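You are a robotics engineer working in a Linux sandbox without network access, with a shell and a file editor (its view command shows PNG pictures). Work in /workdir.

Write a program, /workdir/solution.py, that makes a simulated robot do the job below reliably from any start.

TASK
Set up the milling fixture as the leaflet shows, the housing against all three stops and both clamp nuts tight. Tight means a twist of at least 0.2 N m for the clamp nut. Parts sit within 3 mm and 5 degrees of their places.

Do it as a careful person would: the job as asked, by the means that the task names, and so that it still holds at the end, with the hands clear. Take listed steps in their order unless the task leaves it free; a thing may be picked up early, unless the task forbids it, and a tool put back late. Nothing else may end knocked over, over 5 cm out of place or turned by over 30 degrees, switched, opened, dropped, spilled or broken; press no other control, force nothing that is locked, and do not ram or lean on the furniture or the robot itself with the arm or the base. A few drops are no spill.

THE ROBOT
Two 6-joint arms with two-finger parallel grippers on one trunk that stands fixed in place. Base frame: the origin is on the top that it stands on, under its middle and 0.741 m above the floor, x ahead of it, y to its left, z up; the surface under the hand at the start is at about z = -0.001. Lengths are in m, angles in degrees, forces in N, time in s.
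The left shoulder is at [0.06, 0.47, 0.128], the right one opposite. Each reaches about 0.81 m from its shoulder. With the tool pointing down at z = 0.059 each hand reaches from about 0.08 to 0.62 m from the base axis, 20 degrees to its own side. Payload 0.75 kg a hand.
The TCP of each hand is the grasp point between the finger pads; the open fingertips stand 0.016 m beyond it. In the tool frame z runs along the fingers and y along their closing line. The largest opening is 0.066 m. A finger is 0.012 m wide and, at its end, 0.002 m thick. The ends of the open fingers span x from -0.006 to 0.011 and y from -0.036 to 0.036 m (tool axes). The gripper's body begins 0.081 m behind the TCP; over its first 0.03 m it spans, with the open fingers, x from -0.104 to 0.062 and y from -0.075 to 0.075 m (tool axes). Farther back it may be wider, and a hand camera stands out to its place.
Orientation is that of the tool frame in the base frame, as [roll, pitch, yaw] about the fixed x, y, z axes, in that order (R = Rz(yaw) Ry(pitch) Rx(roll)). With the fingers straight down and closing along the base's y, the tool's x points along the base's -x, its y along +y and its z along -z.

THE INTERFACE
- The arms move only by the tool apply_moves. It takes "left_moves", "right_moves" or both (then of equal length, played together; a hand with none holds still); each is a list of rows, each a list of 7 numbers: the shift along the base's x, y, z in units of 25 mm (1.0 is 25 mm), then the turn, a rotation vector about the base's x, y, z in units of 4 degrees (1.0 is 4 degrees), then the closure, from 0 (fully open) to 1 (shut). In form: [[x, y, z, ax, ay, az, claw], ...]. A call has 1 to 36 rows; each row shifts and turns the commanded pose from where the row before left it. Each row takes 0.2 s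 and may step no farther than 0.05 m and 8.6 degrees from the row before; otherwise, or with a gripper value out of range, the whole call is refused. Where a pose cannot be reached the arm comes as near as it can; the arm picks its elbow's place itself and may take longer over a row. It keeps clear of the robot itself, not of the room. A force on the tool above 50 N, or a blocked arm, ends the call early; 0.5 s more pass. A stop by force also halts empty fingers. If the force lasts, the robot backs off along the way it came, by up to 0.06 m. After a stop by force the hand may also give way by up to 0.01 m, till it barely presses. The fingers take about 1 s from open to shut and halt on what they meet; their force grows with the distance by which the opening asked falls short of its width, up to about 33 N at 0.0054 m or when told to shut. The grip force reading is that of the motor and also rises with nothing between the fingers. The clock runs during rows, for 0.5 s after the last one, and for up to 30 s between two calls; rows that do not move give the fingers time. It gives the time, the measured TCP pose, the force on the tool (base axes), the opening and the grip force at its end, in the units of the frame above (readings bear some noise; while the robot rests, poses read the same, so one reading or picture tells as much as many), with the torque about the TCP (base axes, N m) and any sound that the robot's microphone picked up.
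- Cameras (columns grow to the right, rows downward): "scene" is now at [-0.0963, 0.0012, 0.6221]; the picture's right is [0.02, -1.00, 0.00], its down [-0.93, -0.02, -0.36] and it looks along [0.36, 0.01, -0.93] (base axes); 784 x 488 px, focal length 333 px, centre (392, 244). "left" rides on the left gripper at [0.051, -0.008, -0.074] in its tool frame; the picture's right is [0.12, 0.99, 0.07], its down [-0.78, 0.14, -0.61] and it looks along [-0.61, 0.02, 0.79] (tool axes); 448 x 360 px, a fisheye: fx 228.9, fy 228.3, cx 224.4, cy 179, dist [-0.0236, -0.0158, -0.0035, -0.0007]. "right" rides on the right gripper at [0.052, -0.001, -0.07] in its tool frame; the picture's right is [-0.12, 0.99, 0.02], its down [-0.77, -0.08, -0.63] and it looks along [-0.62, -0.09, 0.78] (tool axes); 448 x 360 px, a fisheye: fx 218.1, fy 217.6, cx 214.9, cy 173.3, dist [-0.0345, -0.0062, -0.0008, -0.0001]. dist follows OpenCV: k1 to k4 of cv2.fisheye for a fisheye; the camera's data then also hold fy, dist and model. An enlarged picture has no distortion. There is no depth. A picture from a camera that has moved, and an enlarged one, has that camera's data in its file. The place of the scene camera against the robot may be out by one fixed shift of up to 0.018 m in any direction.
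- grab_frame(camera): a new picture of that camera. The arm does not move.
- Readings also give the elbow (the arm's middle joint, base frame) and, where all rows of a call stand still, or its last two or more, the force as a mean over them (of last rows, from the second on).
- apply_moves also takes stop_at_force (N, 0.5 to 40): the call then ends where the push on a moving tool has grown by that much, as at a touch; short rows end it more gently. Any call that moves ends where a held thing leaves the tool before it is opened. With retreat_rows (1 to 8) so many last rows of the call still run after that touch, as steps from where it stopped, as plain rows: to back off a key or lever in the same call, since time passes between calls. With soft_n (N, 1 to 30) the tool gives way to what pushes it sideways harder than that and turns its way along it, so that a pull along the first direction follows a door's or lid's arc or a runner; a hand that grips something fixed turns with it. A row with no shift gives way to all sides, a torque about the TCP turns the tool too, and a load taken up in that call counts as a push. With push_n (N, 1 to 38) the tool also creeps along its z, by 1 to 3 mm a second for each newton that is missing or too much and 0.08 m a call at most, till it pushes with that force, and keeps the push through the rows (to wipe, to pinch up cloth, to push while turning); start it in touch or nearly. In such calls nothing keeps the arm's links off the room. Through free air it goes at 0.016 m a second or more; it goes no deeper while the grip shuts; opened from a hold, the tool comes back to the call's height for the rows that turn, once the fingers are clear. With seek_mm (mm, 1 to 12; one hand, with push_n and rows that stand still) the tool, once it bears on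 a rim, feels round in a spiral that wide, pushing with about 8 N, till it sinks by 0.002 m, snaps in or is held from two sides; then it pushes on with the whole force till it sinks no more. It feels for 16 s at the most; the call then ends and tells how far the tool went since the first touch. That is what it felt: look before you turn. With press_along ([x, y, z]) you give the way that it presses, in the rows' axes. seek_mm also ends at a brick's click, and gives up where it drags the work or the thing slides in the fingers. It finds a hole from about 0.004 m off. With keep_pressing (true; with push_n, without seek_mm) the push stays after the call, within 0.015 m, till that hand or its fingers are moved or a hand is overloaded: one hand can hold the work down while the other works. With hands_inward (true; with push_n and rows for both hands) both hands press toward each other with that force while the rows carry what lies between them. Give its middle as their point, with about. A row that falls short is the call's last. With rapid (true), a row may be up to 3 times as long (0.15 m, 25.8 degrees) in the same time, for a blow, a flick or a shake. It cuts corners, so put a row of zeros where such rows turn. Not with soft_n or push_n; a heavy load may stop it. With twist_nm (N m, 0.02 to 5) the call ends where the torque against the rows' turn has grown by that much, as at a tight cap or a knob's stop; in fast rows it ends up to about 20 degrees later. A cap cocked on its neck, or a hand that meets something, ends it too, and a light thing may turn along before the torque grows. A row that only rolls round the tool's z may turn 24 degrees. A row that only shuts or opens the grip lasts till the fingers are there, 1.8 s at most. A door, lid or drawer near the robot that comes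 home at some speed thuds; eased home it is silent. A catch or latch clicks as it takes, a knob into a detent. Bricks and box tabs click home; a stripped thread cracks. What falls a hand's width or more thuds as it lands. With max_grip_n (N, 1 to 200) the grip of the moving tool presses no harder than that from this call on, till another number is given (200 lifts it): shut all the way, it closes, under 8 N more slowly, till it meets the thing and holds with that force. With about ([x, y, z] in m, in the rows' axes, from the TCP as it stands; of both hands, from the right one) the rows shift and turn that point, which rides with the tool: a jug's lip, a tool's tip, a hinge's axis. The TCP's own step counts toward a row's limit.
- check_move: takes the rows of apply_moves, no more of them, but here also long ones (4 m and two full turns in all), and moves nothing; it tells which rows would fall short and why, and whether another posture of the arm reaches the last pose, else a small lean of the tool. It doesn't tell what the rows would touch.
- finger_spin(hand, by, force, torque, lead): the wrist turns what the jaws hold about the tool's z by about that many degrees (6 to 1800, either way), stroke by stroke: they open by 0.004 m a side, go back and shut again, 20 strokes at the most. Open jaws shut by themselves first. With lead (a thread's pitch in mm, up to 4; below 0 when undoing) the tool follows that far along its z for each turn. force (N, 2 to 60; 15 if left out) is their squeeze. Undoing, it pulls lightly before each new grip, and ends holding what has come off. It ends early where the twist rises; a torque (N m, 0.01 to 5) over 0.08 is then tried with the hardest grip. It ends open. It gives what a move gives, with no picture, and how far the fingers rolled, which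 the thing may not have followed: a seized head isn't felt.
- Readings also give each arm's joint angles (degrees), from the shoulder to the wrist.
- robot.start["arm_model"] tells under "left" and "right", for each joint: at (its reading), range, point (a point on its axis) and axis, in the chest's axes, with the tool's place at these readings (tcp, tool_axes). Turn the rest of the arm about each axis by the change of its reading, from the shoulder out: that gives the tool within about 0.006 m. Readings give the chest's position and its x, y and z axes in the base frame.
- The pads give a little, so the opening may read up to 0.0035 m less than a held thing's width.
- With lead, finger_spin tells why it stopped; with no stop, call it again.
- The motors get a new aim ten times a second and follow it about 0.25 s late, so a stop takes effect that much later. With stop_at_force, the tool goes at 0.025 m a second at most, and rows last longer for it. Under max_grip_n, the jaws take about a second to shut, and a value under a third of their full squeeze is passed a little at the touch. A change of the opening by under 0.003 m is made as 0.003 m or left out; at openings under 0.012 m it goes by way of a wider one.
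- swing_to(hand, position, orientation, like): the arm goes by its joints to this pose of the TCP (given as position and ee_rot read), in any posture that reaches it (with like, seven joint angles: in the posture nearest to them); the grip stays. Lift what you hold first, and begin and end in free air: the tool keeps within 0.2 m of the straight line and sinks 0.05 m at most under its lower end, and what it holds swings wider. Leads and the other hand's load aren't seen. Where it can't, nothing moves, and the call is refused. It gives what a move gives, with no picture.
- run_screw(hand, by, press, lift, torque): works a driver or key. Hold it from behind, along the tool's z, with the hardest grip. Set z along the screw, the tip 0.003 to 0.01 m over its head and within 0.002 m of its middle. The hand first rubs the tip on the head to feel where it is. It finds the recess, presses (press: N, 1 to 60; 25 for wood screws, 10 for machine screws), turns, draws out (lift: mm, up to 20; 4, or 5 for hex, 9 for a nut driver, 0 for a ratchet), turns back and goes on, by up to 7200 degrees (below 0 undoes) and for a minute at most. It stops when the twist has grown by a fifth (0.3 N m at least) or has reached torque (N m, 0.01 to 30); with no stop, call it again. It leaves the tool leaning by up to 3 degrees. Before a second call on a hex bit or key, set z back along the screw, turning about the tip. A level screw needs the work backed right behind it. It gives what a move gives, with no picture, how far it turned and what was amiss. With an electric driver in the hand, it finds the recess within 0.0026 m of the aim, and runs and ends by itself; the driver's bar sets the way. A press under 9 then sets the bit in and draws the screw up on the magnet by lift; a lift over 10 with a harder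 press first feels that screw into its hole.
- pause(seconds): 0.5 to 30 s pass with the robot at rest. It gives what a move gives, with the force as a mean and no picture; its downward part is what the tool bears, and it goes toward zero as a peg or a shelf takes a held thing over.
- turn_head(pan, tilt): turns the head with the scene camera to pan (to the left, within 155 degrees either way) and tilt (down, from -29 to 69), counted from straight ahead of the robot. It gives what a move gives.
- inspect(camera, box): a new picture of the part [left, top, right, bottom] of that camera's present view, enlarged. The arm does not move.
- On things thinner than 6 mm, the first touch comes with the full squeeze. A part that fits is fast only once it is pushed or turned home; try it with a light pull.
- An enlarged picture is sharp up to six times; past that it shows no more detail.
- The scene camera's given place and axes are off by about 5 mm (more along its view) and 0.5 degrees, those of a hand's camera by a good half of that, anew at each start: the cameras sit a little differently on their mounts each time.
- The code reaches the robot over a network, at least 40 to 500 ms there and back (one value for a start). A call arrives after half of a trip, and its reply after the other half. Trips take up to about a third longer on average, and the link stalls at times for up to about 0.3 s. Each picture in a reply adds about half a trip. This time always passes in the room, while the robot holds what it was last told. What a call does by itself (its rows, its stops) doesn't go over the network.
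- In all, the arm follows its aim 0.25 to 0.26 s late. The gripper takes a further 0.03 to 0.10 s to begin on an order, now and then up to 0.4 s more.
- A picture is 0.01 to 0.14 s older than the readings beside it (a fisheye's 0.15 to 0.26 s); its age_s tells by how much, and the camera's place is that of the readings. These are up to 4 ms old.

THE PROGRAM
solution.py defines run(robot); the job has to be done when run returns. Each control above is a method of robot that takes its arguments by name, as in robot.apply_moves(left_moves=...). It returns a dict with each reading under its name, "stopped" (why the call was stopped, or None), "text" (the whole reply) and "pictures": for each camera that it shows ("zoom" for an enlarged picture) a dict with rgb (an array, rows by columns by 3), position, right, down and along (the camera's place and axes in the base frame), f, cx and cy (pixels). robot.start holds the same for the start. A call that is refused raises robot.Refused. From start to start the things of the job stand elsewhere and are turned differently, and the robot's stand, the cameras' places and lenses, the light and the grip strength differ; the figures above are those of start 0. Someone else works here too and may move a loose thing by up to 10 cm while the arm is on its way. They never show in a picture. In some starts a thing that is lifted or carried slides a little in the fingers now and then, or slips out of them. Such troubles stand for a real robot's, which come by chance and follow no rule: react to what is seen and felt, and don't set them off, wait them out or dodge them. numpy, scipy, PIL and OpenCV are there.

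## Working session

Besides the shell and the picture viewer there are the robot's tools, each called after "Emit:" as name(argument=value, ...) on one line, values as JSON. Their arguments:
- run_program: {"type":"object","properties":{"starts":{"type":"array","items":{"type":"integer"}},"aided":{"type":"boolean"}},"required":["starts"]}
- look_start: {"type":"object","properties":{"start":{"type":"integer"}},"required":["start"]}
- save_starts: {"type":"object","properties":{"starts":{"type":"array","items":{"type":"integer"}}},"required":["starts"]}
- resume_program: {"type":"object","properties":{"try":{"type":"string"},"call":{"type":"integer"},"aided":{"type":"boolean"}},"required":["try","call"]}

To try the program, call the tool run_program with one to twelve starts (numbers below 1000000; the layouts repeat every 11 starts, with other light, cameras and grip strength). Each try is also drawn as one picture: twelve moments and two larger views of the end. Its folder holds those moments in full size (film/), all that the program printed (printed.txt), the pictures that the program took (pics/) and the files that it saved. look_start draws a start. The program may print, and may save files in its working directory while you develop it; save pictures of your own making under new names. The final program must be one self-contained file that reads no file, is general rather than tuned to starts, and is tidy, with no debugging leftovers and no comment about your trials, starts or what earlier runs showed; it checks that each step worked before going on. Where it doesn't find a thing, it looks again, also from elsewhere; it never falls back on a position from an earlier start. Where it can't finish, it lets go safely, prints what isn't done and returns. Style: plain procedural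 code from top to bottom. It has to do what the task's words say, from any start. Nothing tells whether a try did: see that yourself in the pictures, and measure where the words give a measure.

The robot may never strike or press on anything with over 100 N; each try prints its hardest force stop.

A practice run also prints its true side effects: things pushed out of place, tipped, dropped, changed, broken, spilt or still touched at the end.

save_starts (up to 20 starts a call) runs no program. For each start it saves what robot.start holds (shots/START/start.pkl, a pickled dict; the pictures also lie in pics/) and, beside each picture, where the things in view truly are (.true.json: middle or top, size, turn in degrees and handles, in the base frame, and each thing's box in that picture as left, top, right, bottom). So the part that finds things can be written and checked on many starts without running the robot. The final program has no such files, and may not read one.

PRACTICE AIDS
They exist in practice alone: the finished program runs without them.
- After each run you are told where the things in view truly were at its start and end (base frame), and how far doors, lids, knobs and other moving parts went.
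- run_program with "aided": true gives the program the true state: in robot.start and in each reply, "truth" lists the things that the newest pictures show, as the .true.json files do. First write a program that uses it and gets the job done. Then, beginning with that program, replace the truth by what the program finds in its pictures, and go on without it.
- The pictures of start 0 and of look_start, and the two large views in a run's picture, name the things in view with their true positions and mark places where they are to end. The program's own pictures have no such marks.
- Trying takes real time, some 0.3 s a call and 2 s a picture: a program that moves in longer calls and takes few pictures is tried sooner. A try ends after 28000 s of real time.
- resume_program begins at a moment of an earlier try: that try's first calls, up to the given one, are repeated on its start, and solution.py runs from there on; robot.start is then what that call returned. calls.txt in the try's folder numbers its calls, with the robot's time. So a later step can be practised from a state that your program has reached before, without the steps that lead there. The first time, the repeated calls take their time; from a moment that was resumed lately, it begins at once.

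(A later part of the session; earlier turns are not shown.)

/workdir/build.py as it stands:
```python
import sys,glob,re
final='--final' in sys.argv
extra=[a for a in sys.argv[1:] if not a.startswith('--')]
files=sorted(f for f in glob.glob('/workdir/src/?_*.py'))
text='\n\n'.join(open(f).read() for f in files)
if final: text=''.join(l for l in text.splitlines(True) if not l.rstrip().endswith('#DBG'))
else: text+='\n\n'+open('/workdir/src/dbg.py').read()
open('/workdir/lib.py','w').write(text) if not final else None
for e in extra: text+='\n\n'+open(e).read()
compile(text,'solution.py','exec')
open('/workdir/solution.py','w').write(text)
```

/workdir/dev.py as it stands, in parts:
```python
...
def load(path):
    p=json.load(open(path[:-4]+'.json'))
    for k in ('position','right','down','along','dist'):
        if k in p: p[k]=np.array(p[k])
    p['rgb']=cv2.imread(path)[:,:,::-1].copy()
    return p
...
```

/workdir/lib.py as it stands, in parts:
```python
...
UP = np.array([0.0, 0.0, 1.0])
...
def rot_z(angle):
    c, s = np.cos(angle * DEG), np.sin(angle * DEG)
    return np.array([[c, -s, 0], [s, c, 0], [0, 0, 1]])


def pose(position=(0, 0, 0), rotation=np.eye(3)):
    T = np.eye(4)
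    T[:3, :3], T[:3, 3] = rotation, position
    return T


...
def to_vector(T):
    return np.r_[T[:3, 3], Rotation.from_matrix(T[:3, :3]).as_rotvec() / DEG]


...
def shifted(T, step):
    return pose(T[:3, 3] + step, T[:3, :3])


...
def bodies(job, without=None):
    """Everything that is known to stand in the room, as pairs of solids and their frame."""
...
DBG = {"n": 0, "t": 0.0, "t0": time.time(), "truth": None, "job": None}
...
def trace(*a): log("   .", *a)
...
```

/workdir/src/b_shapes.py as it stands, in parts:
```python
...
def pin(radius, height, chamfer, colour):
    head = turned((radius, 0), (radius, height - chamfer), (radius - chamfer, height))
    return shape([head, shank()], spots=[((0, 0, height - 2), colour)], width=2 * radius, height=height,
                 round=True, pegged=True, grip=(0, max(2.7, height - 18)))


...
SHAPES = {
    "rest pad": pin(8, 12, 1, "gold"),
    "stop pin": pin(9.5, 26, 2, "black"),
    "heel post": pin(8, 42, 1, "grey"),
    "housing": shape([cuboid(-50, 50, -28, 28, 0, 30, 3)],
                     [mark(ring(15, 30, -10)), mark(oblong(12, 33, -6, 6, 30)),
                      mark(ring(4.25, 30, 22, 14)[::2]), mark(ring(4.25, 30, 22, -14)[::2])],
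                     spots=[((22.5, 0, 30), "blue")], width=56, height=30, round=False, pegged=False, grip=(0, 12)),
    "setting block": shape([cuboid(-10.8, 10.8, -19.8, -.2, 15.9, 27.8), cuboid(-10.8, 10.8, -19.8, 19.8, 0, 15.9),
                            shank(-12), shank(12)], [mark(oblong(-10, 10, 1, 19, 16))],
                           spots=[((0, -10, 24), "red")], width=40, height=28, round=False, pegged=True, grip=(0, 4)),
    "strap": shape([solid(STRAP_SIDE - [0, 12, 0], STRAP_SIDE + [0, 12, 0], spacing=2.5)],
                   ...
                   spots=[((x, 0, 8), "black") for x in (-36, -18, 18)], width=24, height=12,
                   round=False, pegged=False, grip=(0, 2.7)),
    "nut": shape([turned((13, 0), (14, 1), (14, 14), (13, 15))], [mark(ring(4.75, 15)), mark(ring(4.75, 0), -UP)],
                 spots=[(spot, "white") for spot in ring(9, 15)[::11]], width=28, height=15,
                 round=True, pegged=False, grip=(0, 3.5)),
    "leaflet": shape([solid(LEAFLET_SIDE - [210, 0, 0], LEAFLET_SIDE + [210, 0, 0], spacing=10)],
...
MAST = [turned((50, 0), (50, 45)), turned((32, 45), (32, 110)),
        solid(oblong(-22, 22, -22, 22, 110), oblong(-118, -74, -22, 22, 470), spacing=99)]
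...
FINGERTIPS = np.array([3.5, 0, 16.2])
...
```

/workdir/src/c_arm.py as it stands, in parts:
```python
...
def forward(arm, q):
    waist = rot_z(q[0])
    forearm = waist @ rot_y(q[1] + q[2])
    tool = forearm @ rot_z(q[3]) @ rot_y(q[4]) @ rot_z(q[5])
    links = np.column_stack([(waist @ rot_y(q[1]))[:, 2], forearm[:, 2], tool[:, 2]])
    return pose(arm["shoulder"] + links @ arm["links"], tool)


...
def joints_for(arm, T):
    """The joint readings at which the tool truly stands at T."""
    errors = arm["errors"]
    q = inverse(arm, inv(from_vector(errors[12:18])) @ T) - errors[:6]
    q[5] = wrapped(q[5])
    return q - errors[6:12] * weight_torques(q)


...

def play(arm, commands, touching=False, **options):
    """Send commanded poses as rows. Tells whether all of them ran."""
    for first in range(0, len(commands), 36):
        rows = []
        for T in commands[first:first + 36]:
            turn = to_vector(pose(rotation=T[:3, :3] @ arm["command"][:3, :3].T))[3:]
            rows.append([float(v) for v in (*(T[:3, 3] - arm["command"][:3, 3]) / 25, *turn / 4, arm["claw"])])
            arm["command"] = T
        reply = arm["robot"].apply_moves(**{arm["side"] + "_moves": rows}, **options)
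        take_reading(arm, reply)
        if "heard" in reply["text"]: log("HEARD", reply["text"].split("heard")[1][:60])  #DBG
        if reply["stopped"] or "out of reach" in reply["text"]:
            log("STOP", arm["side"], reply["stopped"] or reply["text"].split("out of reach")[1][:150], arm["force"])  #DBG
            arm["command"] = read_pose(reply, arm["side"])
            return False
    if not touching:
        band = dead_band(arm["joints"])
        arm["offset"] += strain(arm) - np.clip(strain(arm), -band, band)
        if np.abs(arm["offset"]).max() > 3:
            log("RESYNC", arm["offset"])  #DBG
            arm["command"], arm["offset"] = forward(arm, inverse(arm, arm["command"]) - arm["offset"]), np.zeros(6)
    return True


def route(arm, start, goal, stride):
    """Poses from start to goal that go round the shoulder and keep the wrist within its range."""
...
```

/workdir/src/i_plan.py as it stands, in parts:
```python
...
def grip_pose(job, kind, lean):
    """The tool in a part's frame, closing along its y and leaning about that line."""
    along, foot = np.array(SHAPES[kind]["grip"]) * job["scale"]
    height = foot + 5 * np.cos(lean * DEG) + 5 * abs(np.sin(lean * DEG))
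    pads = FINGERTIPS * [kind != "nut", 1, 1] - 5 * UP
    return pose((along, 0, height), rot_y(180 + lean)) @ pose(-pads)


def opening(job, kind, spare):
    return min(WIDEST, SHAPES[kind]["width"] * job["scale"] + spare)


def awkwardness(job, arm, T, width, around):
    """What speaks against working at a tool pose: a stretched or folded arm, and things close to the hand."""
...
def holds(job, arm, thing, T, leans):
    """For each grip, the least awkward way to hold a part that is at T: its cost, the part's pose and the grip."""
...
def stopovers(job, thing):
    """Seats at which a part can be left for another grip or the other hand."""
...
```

```bash
cd /workdir && cat src/h_survey.py src/i_plan.py src/j_look.py
```

```text
# ---------------------------------------------------------------- finding the parts

def tints(view, points):
    if "tints" not in view:
        view["tints"] = cv2.blur(view["tone"], (5, 5)) @ np.float32([[1 / 3, 1, 0], [1 / 3, -1, 1], [1 / 3, 0, -1]])
    column, row = np.clip(project(view, points) + .5, 0, np.array(view["rgb"].shape[1::-1]) - 1).astype(int).T
    return view["tints"][row, column]


def plate_grey(job, view):
    spots = np.array(list(itertools.product(range(-120, 121, 20), (-58, -30, 8, 58), [0])))
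    return np.median(tints(view, apply(job["plate"], spots * job["scale"])), axis=0)


def ground(low, high, cell):
    return np.mgrid[low[0]:high[0]:cell, low[1]:high[1]:cell, 0:1].reshape(3, -1).T


def table_views(job):
    """Enlarged pictures of the table from the head, each with the places that it is to be searched at."""
    views = []
    for x, y in itertools.product((-140, 150), (-620, -207, 207)):
        view = scene_view(job, box_corners((x - 30, y - 30, 0), (x + 320, y + 445, 50)))
        views.append(dict(view, places=ground((x, y), (x + 290, y + 415), 2.5), grey=job["grey"]))
    return views


def search(job, views, kind, rests, around, cell=2.5, most=8):
    """Where a shape may be, in one of the poses that it can rest in. Gives pairs of score and pose, the best first."""
    form, scale = SHAPES[kind], job["scale"]
    rough = []
    for view in views:
        lift = UP * apply(scaled(rests[0], scale), form["middle"])[2]
        free = view["places"][~hidden(view["places"] + lift, view["pose"][:3, 3], around)]
        for rest in rests:
            places = free
            for spot, colour in form["spots"]:
                seen = tints(view, places + apply(scaled(rest, scale), spot)) - view["grey"]
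                places = places[(np.abs(seen - COLOURS[colour][0]) < COLOURS[colour][1]).all(1)]
            patches = places[:, :2] // (60 * cell) @ [100, 1]
            for near in (places[patches == patch] for patch in np.unique(patches)):
                frame = shifted(rest, near.mean(0))
                scores = sweep(view, form, scaled(frame, scale), floor_under(frame), near - near.mean(0), cell)
                rough += [(scores[i], shifted(rest, near[i]), view) for i in np.argsort(-scores)[:40] if scores[i] > .15]
    tried, found = [], []
    for _, T, view in sorted(rough, key=lambda entry: -entry[0]):
        if len(tried) < most and all(norm((T - U)[:3, 3]) > .3 * form["size"] or T[:3, 0] @ U[:3, 0] < .5 for U in tried):
            tried.append(T)
            freedom = on_a_top(T, 2 * cell, 0 if form.get("round") else 5)
            found.append(refine([(view, floor_under(T))], form, T, scale, freedom, 1.5 * cell)[::-1])
    return sorted(found, key=lambda entry: -entry[0])


def floor_under(T):
    """What hides the pegs of a part that stands upright at T."""
    return [(FLOOR, T)] if T[2, 2] > .9 else []


def standing_poses(job, kind):
    form = SHAPES[kind]
    height = job["table"] + form["pegged"] * RACK_HEIGHT * job["scale"]
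    return [pose(UP * height, rot_z(yaw)) for yaw in ([0] if form["round"] else np.arange(0, 360, 7.5))]


def survey(job, views):
    """Add the parts that are not yet accounted for to the known things."""
    def lacking(kind):
        return sum(step[0] == kind for step in STEPS) - sum(thing["kind"] == kind for thing in job["things"])

    around = [body for body in bodies(job) if body[0] is not MAST]
    found = [(score, kind, T) for kind in dict(STEPS) if lacking(kind)
             for score, T in search(job, views, kind, standing_poses(job, kind), around)]
    for score, kind, T in sorted(found, key=lambda entry: -entry[0]):
        thing = {"kind": kind, "pose": T, "seat": None, "done": False}
        free = min(distances([middle_of(job, thing)], *body)[0] for body in bodies(job)) > 3
        if free: trace("survey", kind, score, T[:3, 3], heading(T[:, 0]), lacking(kind))  #DBG
        if score > .3 and lacking(kind) and free:
            job["things"].append(thing)


def find_leaflet(job):
    view = scene_view(job, np.array([(260, -420, 0), (260, 420, 0), (560, -380, 200), (560, 380, 200)]))
    view.update(places=ground((240, -260), (560, 300), 8), grey=job["grey"])
    rests = [pose(UP * job["table"], rot_z(yaw) * size / job["scale"])
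             for yaw in range(-118, -61, 4) for size in np.arange(.91, 1.1, .03)]
    for score, T in search(job, [view], "leaflet", rests, [], 8, 1):
        log("leaflet", score, T[:3, 3], heading(T[:, 0]))  #DBG
        job["things"].append({"kind": "leaflet", "pose": T, "seat": None, "done": True})


def note_racks(job):
    """The racks lie under the rows of pegged parts."""
    feet = [thing["pose"][:3, 3] for thing in job["things"] if SHAPES[thing["kind"]].get("pegged")]
    for a, b in itertools.combinations(feet, 2):
        length = norm(b - a) / job["scale"]
        if length < 74:
            frame = scaled(pose(a, rot_z(heading(b - a))), job["scale"])
            job["racks"].append(([cuboid(-34, length + 34, -24, 24, -RACK_HEIGHT, 0, 99)], frame))
# ---------------------------------------------------------------- choosing grips and ways

def lifted_off(job, arm, T, pull):
    """Poses that lead from T up over everything on the table, and by the given distance toward the shoulder."""
    rise = max(0, job["table"] + (150 if arm["held"] else 125) - apply(T, FINGERTIPS)[2])
    straight = rise
    while straight > 0 and joint_margin(joints_for(arm, shifted(T, UP * straight))) < 0:
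        straight -= 10
    inward = (arm["shoulder"] - T[:3, 3]) * [1, 1, 0]
    return [shifted(T, UP * max(straight, 0)), shifted(T, UP * rise + unit(inward) * min(pull, norm(inward) - 230))]


def travel(job, arm, goal):
    """Take the hand to a pose by the plainest way that keeps clear of everything."""
    here, around = tool_pose(arm), bodies(job)
    width = max(arm["width"], WIDEST * (1 - arm["claw"]))

    def room(T):
        return min(hand_gaps(job, T, width, around).min(), 10 * joint_margin(joints_for(arm, T)) + 60)

    enough, best = min(14, room(here) - 1, room(goal) - 1), (-np.inf, None)
    for pulls in sorted(itertools.product((0, 50, 120, 200), repeat=2), key=sum):
        way = [here, *lifted_off(job, arm, here, pulls[0]), *lifted_off(job, arm, goal, pulls[1])[::-1], goal]
        way = [b for a, b in zip([pose()] + way, way) if np.abs(a - b).max() > .01]
        least = min((room(T) for a, b in zip(way, way[1:]) for T in route(arm, a, b, 30)), default=enough)
        best = max(best, (least, way), key=lambda entry: entry[0])
        if least >= enough:
            break
    if pulls != (0, 0): trace("travel", pulls, best[0], enough)  #DBG
    return move(arm, best[1][1:-1], 40) and move(arm, [goal], 20, rest=2)


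def park(job, arm):
    if norm((tool_pose(arm) - parking_pose(arm))[:3, 3]) > 40:
        travel(job, arm, parking_pose(arm))


def grip_pose(job, kind, lean):
    """The tool in a part's frame, closing along its y and leaning about that line."""
    along, foot = np.array(SHAPES[kind]["grip"]) * job["scale"]
    height = foot + 5 * np.cos(lean * DEG) + 5 * abs(np.sin(lean * DEG))
    pads = FINGERTIPS * [kind != "nut", 1, 1] - 5 * UP
    return pose((along, 0, height), rot_y(180 + lean)) @ pose(-pads)


def opening(job, kind, spare):
    return min(WIDEST, SHAPES[kind]["width"] * job["scale"] + spare)


def awkwardness(job, arm, T, width, around):
    """What speaks against working at a tool pose: a stretched or folded arm, and things close to the hand."""
    q, above = joints_for(arm, T), joints_for(arm, shifted(T, UP * 45))
    if min(joint_margin(q), joint_margin(above)) < 0:
        return np.inf
    gaps = hand_gaps(job, T, width, around)
    if gaps.min() < 0:
        return np.inf
    failures = sum(norm(to_vector(inv(T) @ U)) < 25 for U in job["failed"])
    return ((np.maximum(0, 12 - gaps) ** 2).sum() / 25 + (max(0, 55 - q[2]) / 15) ** 2 + (max(0, q[2] - 140) / 6) ** 2
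            + (q[5] / 150) ** 4 + (q[3] / 40) ** 2 + 6 * failures)


def holds(job, arm, thing, T, leans):
    """For each grip, the least awkward way to hold a part that is at T: its cost, the part's pose and the grip."""
    form, around, best = SHAPES[thing["kind"]], bodies(job, thing), {}
    around = [body for body in around if body[0] is MAST or norm((body[1] - T)[:2, 3]) < 400]
    for lean, spin in itertools.product(leans, range(0, 360, 15 if form["round"] else 180)):
        grip, held = grip_pose(job, thing["kind"], lean), T
        if form["round"]:
            held = T @ pose(rotation=rot_z(spin))
        elif spin:
            grip = grip @ pose(2 * FINGERTIPS * [1, 0, 0], rot_z(180))
        cost = awkwardness(job, arm, held @ grip, opening(job, thing["kind"], 12), around) + (lean / 22) ** 2
        key = (lean, 0 if form["round"] else spin)
        if cost < best.get(key, [np.inf])[0]:
            best[key] = cost, held, grip
    return best


def best_carry(arms, starts, ends):
    """The cheapest pair of holds, of those that each arm has at the start and at the end, with the same grip."""
    carries = [{"cost": first[key][0] + last[key][0], "arm": arm, "from": first[key][1], "to": last[key][1],
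                "grip": first[key][2]} for arm, first, last in zip(arms, starts, ends) for key in first if key in last]
    return min(carries, key=lambda carry: carry["cost"], default={"cost": np.inf})


def stopovers(job, thing):
    """Seats at which a part can be left for another grip or the other hand."""
    form = SHAPES[thing["kind"]]
    if form["pegged"]:
        seats = [(*hole, 0) for hole in HOLES[10:]] if form["round"] else []
        return [seat for seat in seats if all(other["seat"] != seat for other in job["things"])]
    spots = ground((60, -160), (380, 161), 20) + UP * (job["table"] + 5)
    rim = (spots[:, None] + np.r_[ring(form["size"] / 2 + 10, 0)[::2], [[0, 0, 0]]]).reshape(-1, 3)
    room = np.min([distances(rim, *body) for body in bodies(job)], axis=0).reshape(len(spots), -1).min(1)
    spots = spots[np.argsort(np.abs(spots[:, 1]) / 8 + np.abs(spots[:, 0] - 150) / 20 - room)[:12:3]]
    return [(x, y, -PLATE_HEIGHT, 0) for x, y, _ in apply(inv(job["plate"]), spots) / job["scale"]]


def plan_carry(job, thing, seat):
    """The next carry that takes a part toward its seat, straight or by a stopover; None if there is none."""
    def all_holds(T, leans=(0, -12, 12, -24, 24, -36, 36)):
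        return [holds(job, arm, thing, T, leans) for arm in job["arms"]]

    starts = all_holds(thing["pose"])
    ends = all_holds(seat_pose(job, seat), [0]) if thing["kind"] == "nut" else all_holds(seat_pose(job, seat))
    best = dict(best_carry(job["arms"], starts, ends), seat=seat)
    for stop in stopovers(job, thing) if best["cost"] > 30 else []:
        between = all_holds(seat_pose(job, stop))
        first = best_carry(job["arms"], starts, between)
        cost = first["cost"] + best_carry(job["arms"], between, ends)["cost"]
        if cost < best["cost"]:
            best = dict(first, seat=stop, cost=cost)
    if best["cost"] < np.inf: log("plan", thing["kind"], thing["pose"][:3, 3], "->", np.array(best["seat"]), best["arm"]["side"], "cost", best["cost"], "lean", angle_between(best["grip"][:3, 2], -UP), joints_for(best["arm"], best["from"] @ best["grip"]).round(), joints_for(best["arm"], best["to"] @ best["grip"]).round())  #DBG
    return best if best["cost"] < np.inf else None
# ---------------------------------------------------------------- close looks from the hand

def own_fingers(arm):
    return fingers(arm["width"], [FINGER_END, FINGER_ROOT]), tool_pose(arm)


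def view_of(job, arm, kind, T, margin):
    corners = SHAPES[kind]["corners"] * job["scale"]
    return hand_view(arm, apply(T, box_corners(corners.min(0) - margin, corners.max(0) + margin)))


def look_at(job, arm, thing, reach):
    """Find a part that rests within reach of where it is believed to be, and note its pose. Tells whether it is there."""
    form, scale, T = SHAPES[thing["kind"]], job["scale"], thing["pose"]
    view = view_of(job, arm, thing["kind"], T, reach * .7)
    others = [own_fingers(arm), *floor_under(T), *bodies(job, thing)]
    shifts = ground((-reach, -reach), (reach + .1, reach + .1), 1)
    rough = []
    for turn in [0] if form["round"] else (-8, -4, 0, 4, 8):
        U = pose(T[:3, 3], rot_z(turn) @ T[:3, :3])
        scores = sweep(view, form, scaled(U, scale), others, shifts, 1)
        rough.append((scores.max(), shifted(U, shifts[scores.argmax()])))
    U = max(rough, key=lambda entry: entry[0])[1]
    U, score = refine([(view, others)], form, U, scale, on_a_top(U, 2, 0 if form["round"] else 3, .4), 1.5)
    log("look", thing["kind"], score, (U - T)[:3, 3], wrapped(heading(U[:, 0]) - heading(T[:, 0])), versus(job, thing["kind"], U))  #DBG
    if score > .35:
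        thing["pose"] = U
    return score > .35


def grip_freedom(grip, shifts, turns):
    """The freedom of a part in the fingers, from its spread along and about the tool's axes."""
    axes, pads = grip[:3, :3], apply(grip, FINGERTIPS - 5 * UP)
    return np.block([[axes, np.cross(pads, axes.T).T * DEG], [0 * axes, axes]]) * np.r_[shifts, turns]


def look_at_held(job, arm):
    """See how the part sits in the fingers, as it may have slid. Tells whether it is still there."""
    kind, scale, tool = arm["held"]["kind"], job["scale"], tool_pose(arm)
    form = SHAPES[kind]
    view = view_of(job, arm, kind, tool @ inv(arm["grip"]), 5)
    tool, others = tool_pose(arm), [own_fingers(arm)]
    twist = 0 if form["round"] else 1
    firm = grip_freedom(arm["grip"], (.4, .3, .15), (.3, .5, twist))
    T, score = refine([(view, others)], form, tool @ inv(arm["grip"]), scale, firm, 1.2)
    shifts = ground((-8, -5), (8.1, 14), 1)[:, [0, 2, 1]] @ tool[:3, :3].T
    rough = []
    for turn in range(-24, 25, 4):
        U = tool @ pose(FINGERTIPS - 5 * UP, rot_y(turn)) @ pose(5 * UP - FINGERTIPS) @ inv(arm["grip"])
        scores = sweep(view, form, scaled(U, scale), others, shifts, 1)
        rough.append((scores.max(), shifted(U, shifts[scores.argmax()])))
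    U = max(rough, key=lambda entry: entry[0])[1]
    U, slid = refine([(view, others)], form, U, scale, grip_freedom(inv(U) @ tool, (2, .4, 2), (1, 4, twist)), 1.5)
    log("held", score, to_vector(inv(tool) @ T @ arm["grip"]), "loose", slid, to_vector(inv(tool) @ U @ arm["grip"]), versus(job, kind, T), "SLID" * int(slid > score + .07))  #DBG
    if max(score, slid) > .3:
        arm["grip"] = inv(U if slid > score + .07 else T) @ tool
    return max(score, slid) > .3


def set_plate(job, plate):
    for thing in job["things"]:
        if thing["seat"]:
            thing["pose"] = plate @ inv(job["plate"]) @ thing["pose"]
    job["plate"] = plate


def look_at_seat(job, arm, seat):
    """Measure the plate anew from close to a seat. Tells whether it is about where it was."""
    others = [own_fingers(arm)] + [body for body in bodies(job) if body[0] is not SHAPES["plate"]["solids"]]
    if arm["held"]:
        others.append((SHAPES[arm["held"]["kind"]]["solids"], scaled(tool_pose(arm) @ inv(arm["grip"]), job["scale"])))
    view = hand_view(arm, apply(job["plate"], ring(95, 0, *seat[:2]) * job["scale"]))
    plate, score = refine([(view, others)], SHAPES["plate"], job["plate"], job["scale"], on_a_top(job["plate"], 2, .5, .5), 3)
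    log("plate", score, (plate - job["plate"])[:3, 3], heading(plate[:, 0]) - heading(job["plate"][:, 0]), "z", plate[2, 3] - job["table"] - 22 * job["scale"])  #DBG
    if score > .35:
        set_plate(job, plate)
    return score > .35
```

```bash
cd /workdir && cat src/k_handle.py src/z_main.py src/dbg.py dev.py x4.py t9.py t12.py
```

```text
# ---------------------------------------------------------------- taking and seating a part

def holding(job, arm, kind):
    return -5 < arm["width"] - SHAPES[kind]["width"] * job["scale"] < 2


def back_off(arm, height):
    move(arm, [shifted(tool_pose(arm), UP * 14)], 5, touching=True)
    return move(arm, [shifted(tool_pose(arm), UP * (height - 14))], 15, rest=2)


def pick_up(job, thing, carry):
    """Look at a part from above, grip it and lift it clear. Tells whether the hand then holds it."""
    arm, kind = carry["arm"], thing["kind"]
    form = SHAPES[kind]
    thing["pose"] = carry["from"]
    grasp = thing["pose"] @ carry["grip"]
    depth = apply(thing["pose"], form["corners"] * job["scale"])[:, 2].max() - apply(grasp, FINGERTIPS)[2]
    arm["claw"] = 1 - opening(job, kind, 14) / WIDEST
    if not (travel(job, arm, shifted(grasp, UP * (depth + 30))) and look_at(job, arm, thing, 12)):
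        return False
    grasp = thing["pose"] @ carry["grip"]
    job["failed"].append(grasp)
    if not (move(arm, [shifted(grasp, UP * (depth + 8))], 10, rest=2) and look_at(job, arm, thing, 4)):
        return False
    grasp = thing["pose"] @ carry["grip"]
    if (settle(arm, shifted(grasp, UP * (depth + 6)), (1.2, 4))
            and move(arm, [shifted(grasp, UP * 2.5)], 5, stop_at_force=18) and settle(arm, grasp, (.8, .9))):
        set_opening(arm, 0)
        log("gripped", arm["width"] - form["width"] * job["scale"], to_vector(inv(grasp) @ tool_pose(arm)), arm["force"])  #DBG
    if arm["claw"] < 1 or not holding(job, arm, kind):
        set_opening(arm, opening(job, kind, 14))
        back_off(arm, depth + 25)
        return False
    job["failed"].pop()
    slip = to_vector(inv(grasp) @ tool_pose(arm))
    arm["held"], arm["grip"], thing["seat"] = thing, carry["grip"] @ from_vector(slip * [1, 0, 1, 0, 1, 0]), None
    back_off(arm, 30)
    return holding(job, arm, kind)


def lead_in(job, kind, seat):
    """How high over its seat a part meets the hole or the stud that guides it."""
    if seat[2] < 0 or kind == "housing":
        return 0
    return job["scale"] * (SHANK_LENGTH if SHAPES[kind]["pegged"] else STUD_TOP - seat[2])


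def held_height(arm, goal):
    return (tool_pose(arm) @ inv(arm["grip"]) - goal)[2, 3]


def feel_down(arm, goal, height):
    """Lower the held part till it touches or has sunk to a height over its goal."""
    aim = dipped(arm, tool_pose(arm), 4)
    for _ in range(8):
        aim = dipped(arm, aim, 3)
        moved = move(arm, [aim], 4, touching=True)
        trace("feel", (tool_pose(arm) @ inv(arm["grip"]) - goal)[:3, 3], (tool_pose(arm) - aim)[2, 3], arm["force"])  #DBG
        if not moved or held_height(arm, goal) < height or (tool_pose(arm) - aim)[2, 3] + arm["force"][2] / 2 > 7:
            return


def push_home(arm, goal):
    """Press a part that has entered straight down to its seat."""
    for beyond in (1.5, 4, 7):
        aim = shifted(tool_pose(arm), -UP * (held_height(arm, goal) + beyond))
        aim[:2, 3] = (aim + goal @ arm["grip"])[:2, 3] / 2
        move(arm, [aim], 4, touching=True, stop_at_force=22)
        trace("home", (tool_pose(arm) @ inv(arm["grip"]) - goal)[:3, 3], arm["force"])  #DBG
        if held_height(arm, goal) < .8:
            return


def bring_down(job, carry):
    """Take the held part over its seat and lower it there, still in the fingers. Tells whether it went in."""
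    arm, seat = carry["arm"], carry["seat"]
    kind = arm["held"]["kind"]
    entry = lead_in(job, kind, seat)
    spin = inv(seat_pose(job, seat)) @ carry["to"] @ pose((2.5, -2.5, 0) if kind == "housing" else (0, 0, 0))
    goal = seat_pose(job, seat) @ spin
    if not travel(job, arm, shifted(goal @ arm["grip"], UP * (entry + 30))):
        return False
    for attempt in range(7):
        if not (holding(job, arm, kind) and look_at_held(job, arm) and (seat[2] < 0 or look_at_seat(job, arm, seat))):
            return False
        goal = seat_pose(job, seat) @ spin
        if attempt == 0:
            move(arm, [shifted(goal @ arm["grip"], UP * (22 if kind == "housing" else entry + 10))], 8, rest=2)
            continue
        aside = rot_z(144 * attempt)[:, 0] * (attempt > 1)
        over = dipped(arm, shifted(goal @ arm["grip"], UP * (entry - .5) + aside), -3.5)
        end = apply(inv(arm["grip"]), -UP * entry * SHAPES[kind]["pegged"])
        if kind == "housing":
            settle(arm, shifted(goal @ arm["grip"], UP * 19), (1, 3), end)
            move(arm, [shifted(over, UP * 2)], 5, stop_at_force=18)
        settle(arm, over, (.45 if entry else 1, 1.3), end)
        feel_down(arm, goal, entry - 3 if entry and kind != "nut" else -4)
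        if kind == "nut" and entry:
            if held_height(arm, goal) < entry - 1.5:
                return True
        else:
            if entry and held_height(arm, goal) < entry - 2:
                push_home(arm, goal)
            if held_height(arm, goal) < max(3, entry / 2):
                return True
        log("MISSED", attempt, held_height(arm, goal))  #DBG
        move(arm, [shifted(tool_pose(arm), UP * (entry + 8 - held_height(arm, goal)))], 5, rest=2)
    return False


def let_go(job, arm):
    """Take the strain off the hand, open it and draw it up."""
    thing = arm["held"]
    T = tool_pose(arm) @ inv(arm["grip"])
    depth = apply(T, SHAPES[thing["kind"]]["corners"] * job["scale"])[:, 2].max() - apply(tool_pose(arm), FINGERTIPS)[2]
    move(arm, [tool_pose(arm)], touching=True)
    set_opening(arm, opening(job, thing["kind"], 11))
    trace("let go", (tool_pose(arm) @ inv(arm["grip"]) - T)[:3, 3])  #DBG
    arm["held"], thing["pose"] = None, pose(T[:3, 3], rot_z(heading(T[:, 0])))
    back_off(arm, depth + 12)
# ---------------------------------------------------------------- the job

def get_ready(robot):
    """Find the plate, measure the robot against it and find the parts. Gives the job's state, or None."""
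    arms = [make_arm(robot, side) for side in ("left", "right")]
    for arm in arms:
        move(arm, [shifted(tool_pose(arm), UP * 20), parking_pose(arm)], rest=2)
        look_at_fingers(arm)
    robot.turn_head(pan=0, tilt=66)
    lens = robot.grab_frame(camera="scene")["pictures"]["scene"]
    job = {"robot": robot, "arms": arms, "lens": lens, "camera": given_camera(lens), "things": [], "racks": [], "failed": []}
    DBG["job"] = job  #DBG
    view = scene_view(job, box_corners((20, -290, 14), (380, 290, 14)))
    seen = sight_plate(view, pose((200, 0, 14), rot_z(-90)), 1, (290, 180), 180)
    job["first plate"], job["sight"] = view["pose"] @ inv(seen[0]), (seen[0], sight_weight(seen[1]))
    adjust(job)
    job["grey"] = plate_grey(job, dict(view, pose=job["camera"]))
    find_leaflet(job)
    for arm in arms:
        for i, sight in enumerate(CALIBRATION_VIEWS):
            look_at_plate(job, arm, *sight)
            if i in (0, len(CALIBRATION_VIEWS) - 1):
                adjust(job)
        park(job, arm)
    job["things"] = []
    find_leaflet(job)
    survey(job, table_views(job))
    note_racks(job)
    return job


def fit_part(job, kind, seat):
    for attempt in range(4):
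        loose = [thing for thing in job["things"] if thing["kind"] == kind and not thing["done"]]
        left = [s for k, s in STEPS if k == kind and not any(thing["seat"] == s for thing in job["things"])]
        rank = sorted(left).index(seat)
        thing = sorted(loose, key=lambda thing: -thing["pose"][1, 3])[min(rank, len(loose) - 1)]
        carry = plan_carry(job, thing, seat)
        if not carry:
            return False
        arm = carry["arm"]
        for other in job["arms"]:
            if other is not arm:
                park(job, other)
        if not pick_up(job, thing, carry):
            if arm["held"]:
                return False
            continue
        if not bring_down(job, carry):
            return False
        if kind == "nut" and carry["seat"] == seat:
            checkpoint(job)
            return False
        let_go(job, arm)
        thing["pose"][2, 3] = seat_pose(job, carry["seat"])[2, 3]
        if not look_at(job, arm, thing, 4):
            return False
        log("placed", kind, (inv(seat_pose(job, carry["seat"])) @ thing["pose"])[:3, 3])
        thing["seat"], thing["done"] = carry["seat"] if carry["seat"][2] >= 0 else None, carry["seat"] == seat
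        if thing["done"]:
            return True
    return False


def run(robot):
    robot = Spy(robot)  #DBG
    job = restore(robot) or get_ready(robot)
    for kind, seat in STEPS:
        if any(thing["seat"] == seat for thing in job["things"]):
            continue
        checkpoint(job)  #DBG
        if not fit_part(job, kind, seat):
            print("not done:", kind)
            break
    log("END real", time.time() - DBG["t0"])  #DBG
import pickle, time, os
np.set_printoptions(precision=2, suppress=True, linewidth=220)
DBG = {"n": 0, "t": 0.0, "t0": time.time(), "truth": None, "job": None}
def _fmt(a): return " ".join("%.2f" % x if isinstance(x, (float, np.floating)) else str(x) for x in a)
def log(*a):
    with open("log.txt", "a") as f: f.write("[%d %.0fs] %s\n" % (DBG["n"], DBG["t"], _fmt(a)))
def trace(*a): log("   .", *a)
def keep_view(view, arm):
    view["id"] = DBG["n"]
    os.makedirs("views", exist_ok=True)
    d = {k: v for k, v in view.items() if k not in ("rgb", "tone")}
    d["png"] = cv2.imencode(".png", view["rgb"])[1]
    if arm: d.update(joints=arm["joints"], side=arm["side"], mount=arm["mount"], errors=arm["errors"], held=arm.get("held"))
    job = DBG["job"]
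    if job: d["job"] = {k: v for k, v in job.items() if k not in ("robot", "arms", "lens", "sights")}
    pickle.dump(d, open("views/%03d.pkl" % DBG["n"], "wb"))
class Spy:
    def __init__(s, r): s.r = r; s.start = r.start; s.Refused = r.Refused; DBG["truth"] = r.start.get("truth")
    def __getattr__(s, k):
        def f(**kw):
            out = getattr(s.r, k)(**kw)
            DBG["n"] += 1; DBG["t"] = out.get("t", DBG["t"])
            if out.get("truth"): DBG["truth"] = out["truth"]
            if k != "inspect":
                with open("calls.pkl", "ab") as fh: pickle.dump((DBG["n"], k, kw, {a: b for a, b in out.items() if a != "pictures"}), fh)
            return out
        return f
def truth(name): return [t for t in DBG["truth"] or [] if t["name"] == name]
def checkpoint(job):
    d = {k: v for k, v in job.items() if k != "robot"}
    d["arms"] = [{k: v for k, v in a.items() if k != "robot"} for a in job["arms"]]
    pickle.dump(d, open("ck%d.pkl" % DBG["n"], "wb")); log("checkpoint", DBG["n"])
def restore(robot):
    if "arm_model" in robot.start and robot.start.get("t", 0) == 0: return None
    run, n = open("/workdir/resume.txt").read().split()
    job = pickle.load(open("/workdir/runs/%s/ck%s.pkl" % (run, n), "rb"))
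    job["robot"] = robot; DBG["n"] = int(n); DBG["job"] = job
    for a in job["arms"]: a["robot"] = robot
    return job
TRUE_NAMES = {"housing": "bearing housing", "strap": "strap clamp", "nut": "clamp nut"}
def versus(job, kind, T):
    p = apply(T, SHAPES[kind]["middle"] * job["scale"]); c = truth(TRUE_NAMES.get(kind, kind))
    if not c: return ""
    t = min(c, key=lambda t: norm(np.array(t["centre"]) * 1000 - p))
    return "TRUE%s tilt %s/%.1f" % ((np.array(t["centre"]) * 1000 - p).round(1), t["tilt"], angle_between(T[:3, 2], UP))
import json,cv2,numpy as np,pickle,glob,os
from scipy.spatial.transform import Rotation as Ro
from mont import mont
np.set_printoptions(precision=2,suppress=True,linewidth=200)
def load(path):
    p=json.load(open(path[:-4]+'.json'))
    for k in ('position','right','down','along','dist'):
        if k in p: p[k]=np.array(p[k])
    p['rgb']=cv2.imread(path)[:,:,::-1].copy()
    return p
def lastrun(start=None):
    r=sorted(glob.glob('/workdir/runs/*_start%s'%('*' if start is None else start)),key=lambda s:int(os.path.basename(s).split('_')[0]))
    return r[-1]
def lv(run,n=None):
    d=pickle.load(open(run if n is None else '%s/views/%03d.pkl'%(run,n),'rb'))
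    d['rgb']=cv2.imdecode(d.pop('png'),1); d['tone']=np.log(d['rgb'].astype('f4')+20)
    return d
def views(run): return [lv(f) for f in sorted(glob.glob(run+'/views/*.pkl'),key=lambda f:int(os.path.basename(f)[:-4]))]
def calls(run):
    out=[]
    with open(run+'/calls.pkl','rb') as f:
        while True:
            try: out.append(pickle.load(f))
            except EOFError: return out
def bgr(v,k=1):
    im=cv2.resize(v['rgb'][:,:,::-1],None,fx=k,fy=k,interpolation=cv2.INTER_CUBIC if k>=1 else cv2.INTER_AREA).copy()
    cv2.putText(im,str(v.get('id','')),(3,14),0,0.5,(0,255,255),1); return im
def dots(im,uv,k=1,c=(0,255,0),r=1):
    for u,v in np.reshape(uv,(-1,2)):
        if abs(u)<5000 and abs(v)<5000: cv2.circle(im,(int(round(((u+.5)*k-.5)*16)),int(round(((v+.5)*k-.5)*16))),int(r*12),c,-1,cv2.LINE_AA,4)
    return im
def grid(v,o,eu,ev,ur,vr,size=500,step=5):
    import lib
    k=size/max(ur[1]-ur[0],vr[1]-vr[0])
    u,w=np.meshgrid(ur[0]+np.arange(int((ur[1]-ur[0])*k))/k,vr[1]-np.arange(int((vr[1]-vr[0])*k))/k)
    P=np.array(o)+u[...,None]*np.array(eu)+w[...,None]*np.array(ev)
    im=lib.sample(v['rgb'],lib.project(v,P))[:,:,::-1]; im=(255*(im/255.)**.7).astype('u1');g=im.copy()
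    for a in range(int(np.ceil(ur[0]/step))*step,int(ur[1]),step):
        x=int(round((a-ur[0])*k));cv2.line(g,(x,0),(x,9999),(0,255,0),1)
        if a%(2*step)==0: cv2.putText(im,str(a),(x+1,12),0,.38,(0,0,255),1)
    for a in range(int(np.ceil(vr[0]/step))*step,int(vr[1]),step):
        y=int(round((vr[1]-a)*k));cv2.line(g,(0,y),(9999,y),(0,255,0),1)
        if a%(2*step)==0: cv2.putText(im,str(a),(1,y-1),0,.38,(0,0,255),1)
    return cv2.addWeighted(im,.8,g,.2,0)
def run(robot):
    A=[make_arm(robot,h) for h in('left','right')]
    for a in A: move(a,[parking_pose(a)])
    out=[];job=dict(scale=.96)
    def check(a,T,claw):
        rows=[];C=a['command'];w=route(a,C,shifted(T,UP*130),45)
        for U in (w[len(w)//2],w[-1],T):
            turn = to_vector(pose(rotation=U[:3, :3] @ C[:3, :3].T))[3:]
            rows.append([float(v) for v in (*(U[:3, 3] - C[:3, 3]) / 25, *turn / 4, claw)]);C=U
        r=robot.check_move(**{a['side']+'_moves':rows});out.append((a['side'],T,inverse(a,T),r['text']))
        return ' . ' if 'every row' in r['text'] else '%3d'%(1000*float(r['text'].split('short by ')[-1].split()[0]))
    leans=(-48,-36,-24,-12,0,12,24,36,48)
    S=pose((185,-518,-5),rot_z(-85))
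    for along in(0,22,36):
        for side in(0,10,20):
            log('strap',along,side,' | '.join(' '.join(check(A[1],S@pose((along,0,6),rot_x(-side))@pose((0,0,-6))@grip_pose(job,'strap',l)@pose((7*(f>0),0,0),rot_z(f)),.45) for l in leans) for f in(0,180)))
    for name,p in(('nut',(-45,83,-5)),('rest pad',(136,337,18))):
        for l in (0,12,-12,24,-24,36,-36):
            log(name,'%3d'%l,''.join(check(A[0],pose(p,rot_z(sp))@grip_pose(job,name,l),.45) for sp in range(0,360,20)))
    pickle.dump(out,open('out.pkl','wb'))
    robot.turn_head(pan=-50,tilt=55);robot.grab_frame(camera='scene')
from dev import *
from lib import *
NAMES={'bearing housing':'housing','strap clamp':'strap','clamp nut':'nut','rest pad':'rest pad','stop pin':'stop pin','heel post':'heel post','setting block':'setting block'}
def fake(st):
    V=views(f'runs/009_start{st}');tr=json.load(open(f'shots/{st}/pics/000_scene.true.json'))['things']
    p=tr[0];s=p['size'][0]/.28;table=p['foot_top_z'][0]*1000
    P=pose([p['centre'][0]*1000,p['centre'][1]*1000,table+22*s],rot_z(p['yaw']))
    seen=sight_plate(V[0],P,s);W=sight_weight(seen[1]);C0=V[0]['pose'];sp=np.array([11,11,12,.6,.6,.6,.3])
    f=least_squares(lambda x:np.r_[x,W@to_vector(seen[0]@inv(resized(inv(P@pose(rotation=rot_z(x[6]*.3)))@C0@from_vector(x*sp),1/s)))],np.zeros(7))
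    C=C0@from_vector(f.x*sp);P=P@pose(rotation=rot_z(f.x[6]*.3))
    for v in V[:8]: v['pose']=C
    T=[(NAMES[t['name']],pose([t['centre'][0]*1000,t['centre'][1]*1000,table+(20*s if t['name'] in('rest pad','stop pin','heel post','setting block') else 0)],rot_z(t['yaw']))) for t in tr if t['name'] in NAMES]
    return dict(plate=P,scale=s,table=table,camera=C,things=[],fixed=[]),V,T,tr
if __name__=='__main__':
    from collections import defaultdict
    R=defaultdict(list);ims=[]
    M=np.array([[1/3,1,0],[1/3,-1,1],[1/3,0,-1]])
    for st in range(11):
        job,V,T,tr=fake(st);s=job['scale']
        def col(p):
            v=max(V[1:7],key=lambda v:-abs((project(v,p)-[392,244])/[392,244]).max())
            return sample(cv2.blur(v['tone'],(7,7)),project(v,p)[None,None])[0,0]
        g=np.median([col(apply(job['plate'],[x,y,0])) for x in range(-120,121,20) for y in(-58,-30,8,58)],0)
        R['plate'].append(g@M)
        for k,P in T:
            R[k].append((col(apply(P,np.array(SHAPES[k]['spot'])*s))-g)@M)
            if k=='nut':R['table'].append((col(apply(P,[25,0,0]))-g)@M)
        print(st,[(t['centre'],t['size'],t['yaw']) for t in tr if t['name']=='leaflet'],len(T))
        ims.append(bgr(V[7],.48))
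    for k,v in R.items(): print(k,np.min(v,0),np.median(v,0),np.max(v,0))
    mont(ims,'v/a.png',4)
from t9 import *
import lib,sys
L=[]
lib.log=lambda *a:L.append(a);lib.trace=lambda *a:L.append(a)
for st in map(int,sys.argv[1:]):
    job,V,T,tr=fake(st);job['racks']=[];job['failed']=[]
    class R: start=pickle.load(open('shots/%s/start.pkl'%st,'rb'))
    job['arms']=[make_arm(R,h) for h in('left','right')]
    job['grey']=plate_grey(job,V[0]);lib.scene_view=lambda j,p:V[7];find_leaflet(job)
    job['things']+=[dict(kind=k,pose=P,seat=None,done=False) for k,P in T];note_racks(job);out=[];t0=time.time()
    for kind,seat in STEPS:
        loose=[t for t in job['things'] if t['kind']==kind and not t['done']]
        left=[s for k,s in STEPS if k==kind and not any(t['seat']==s for t in job['things'])]
        th=sorted(loose,key=lambda t:-t['pose'][1,3])[sorted(left).index(seat)];o=kind[:4]+':'
        for i in range(3):
            c=plan_carry(job,th,seat)
            if not c: o+='NONE';break
            o+='%s%.0f/%.0f'%(c['arm']['side'][0].upper(),angle_between(c['grip'][:3,2],-UP),c['cost']);th['pose']=c['to']
            if c['seat']==seat: break
        th.update(seat=seat,done=True,pose=seat_pose(job,seat));out.append(o)
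    print(st,'%.0fs'%(time.time()-t0),*out)
```

View /workdir/start0/pics/000_scene.png

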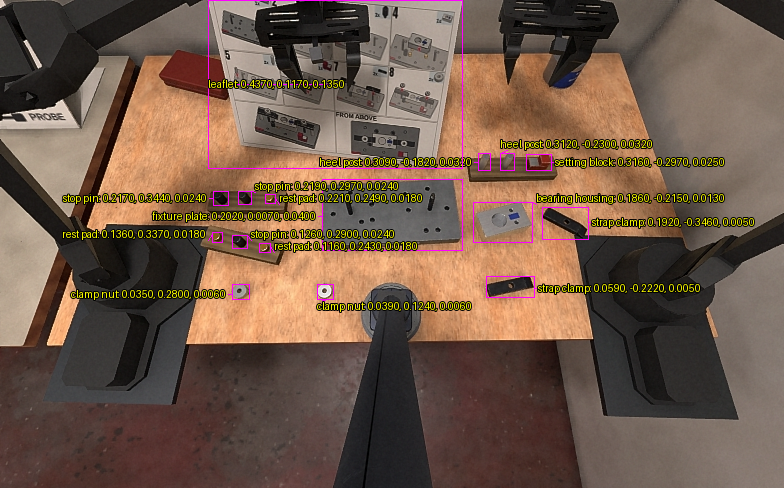

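```bash
cd /workdir && python3 - <<'EOF'
import re
p='src/i_plan.py';s=open(p).read()
a=s.index('def holds(');b=s.index('def stopovers(')
s=s[:a]+'''def holds(job, thing, T, leans):
    """The ways in which either hand can hold a part that is at T."""
    kind, around, ways = thing["kind"], bodies(job, thing), []
    form = SHAPES[kind]
    around = [body for body in around if body[0] is MAST or norm((body[1] - T)[:2, 3]) < 400]
    spins = range(0, 360, 15 if form["round"] else 180)
    for arm, along, lean, spin in itertools.product(job["arms"], form["grips"], leans, spins):
        grip, held = grip_pose(job, kind, along, lean), T
        if form["round"]:
            held = T @ pose(rotation=rot_z(spin))
        elif spin:
            grip = grip @ pose(2 * FINGERTIPS * [1, 0, 0], rot_z(180))
        cost = awkwardness(job, arm, held @ grip, opening(job, kind, 12), around) + (lean / 22) ** 2 + (along / 12) ** 2
        if cost < np.inf:
            ways.append({"cost": cost, "arm": arm, "pose": held, "grip": grip,
                         "manner": (arm["side"], along, lean, 0 if form["round"] else spin)})
    return ways


def in_reach(hold):
    """Ask the robot, once, whether the arm gets to a hold without meeting its own body."""
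    if "in reach" not in hold:
        arm, T = hold["arm"], hold["pose"] @ hold["grip"]
        above, goal = (forward(arm, joints_for(arm, shifted(T, UP * height))) for height in (45, -4))
        way = route(arm, arm["command"], shifted(above, UP * 85), 45)
        rows = rows_for(arm, [way[len(way) // 2], way[-1], above, goal])
        text = arm["robot"].check_move(**{arm["side"] + "_moves": rows})["text"]
        hold["in reach"] = "row 3" not in text and "row 4" not in text
        if not hold["in reach"]: trace("refused", T[:3, 3], joints_for(arm, T).round(), text[-330:])  #DBG
    return hold["in reach"]


def best_carry(starts, ends):
    """The least awkward pair of holds, at the start and at the end, with the same hand and grip."""
    pairs = [(a, b) for a in starts for b in ends if a["manner"] == b["manner"]]
    for a, b in sorted(pairs, key=lambda pair: pair[0]["cost"] + pair[1]["cost"]):
        if in_reach(a) and in_reach(b):
            return {"cost": a["cost"] + b["cost"], "arm": a["arm"], "grip": a["grip"], "from": a["pose"], "to": b["pose"]}
    return {"cost": np.inf}


'''+s[b:]
s=s.replace('''        return [holds(job, arm, thing, T, leans) for arm in job["arms"]]''','''        return holds(job, thing, T, leans)''')
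s=s.replace('best_carry(job["arms"], ','best_carry(')
s=s.replace('''def grip_pose(job, kind, lean):''','''def grip_pose(job, kind, along, lean):''')
s=s.replace('''    along, foot = np.array(SHAPES[kind]["grip"]) * job["scale"]
    height = foot + 5''','''    height = SHAPES[kind]["grip height"] * job["scale"] + 5''')
s=s.replace('pose((along, 0, height), rot_y','pose((along * job["scale"], 0, height), rot_y')
s=s.replace('SHAPES[kind]["grip height"]','SHAPES[kind]["grip_height"]')
open(p,'w').write(s)
p='src/b_shapes.py';s=open(p).read()
s=s.replace('grip=(0, max(2.7, height - 18))','grips=[0], grip_height=max(2.7, height - 18)')
s=s.replace('round=False, pegged=False, grip=(0, 12))','\n                     round=False, pegged=False, grips=[0], grip_height=12)').replace(', \n',',\n')
s=s.replace('round=False, pegged=True, grip=(0, 4))','\n                           round=False, pegged=True, grips=[0], grip_height=4)').replace(', \n',',\n')
s=s.replace('grip=(0, 2.7)','grips=[0, -20, 20, -36, 36], grip_height=2.7').replace('grip=(0, 3.5)','grips=[0], grip_height=3.5')
open(p,'w').write(s)
p='src/c_arm.py';s=open(p).read()
s=s.replace('''def play(arm''','''def rows_for(arm, commands):
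    rows = []
    for last, T in zip([arm["command"], *commands], commands):
        turn = to_vector(pose(rotation=T[:3, :3] @ last[:3, :3].T))[3:]
        rows.append([float(v) for v in (*(T - last)[:3, 3] / 25, *turn / 4, arm["claw"])])
    return rows


def play(arm''')
a=s.index('        rows = []\n        for T in commands[first');b=s.index('        reply = arm["robot"].apply_moves')
s=s[:a]+'''        rows = rows_for(arm, commands[first:first + 36])
        arm["command"] = commands[first + len(rows) - 1]
'''+s[b:]
open(p,'w').write(s)
EOF
python3 build.py && python3 - <<'EOF'
import pickle
o=pickle.load(open('/workdir/runs/015_start7/out.pkl','rb'))
seen=set()
for a in o:
    t=a[3]
    k=(t.count('row '),'body' in t)
    if k not in seen: seen.add(k);print(t,'\n')
EOF
```

```text
right hand would fall short: row 3 (row 3: the arm would meet the robot's body; short by 0.105 m and 0.0 degrees; no clear posture reaches the last pose from here) 

every row is in reach 

left hand would fall short: row 2, 3 (row 2: joint 6 at its end (1 is at the shoulder); short by 0.003 m and 5.0 degrees; no clear posture reaches the last pose from here; it does with the tool turned by [8.0, -13.0, 0.0] degrees about the base axes) 
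```

```bash
cd /workdir && python3 - <<'EOF'
p='src/i_plan.py';s=open(p).read()
s=s.replace('[way[len(way) // 2], way[-1], above, goal]','[*way[::-10][::-1], above, goal]')
s=s.replace('''"row 3" not in text and "row 4" not in text''','''"fall short" not in text''')
open(p,'w').write(s)
EOF
python3 build.py
```

```text
(no output)
```

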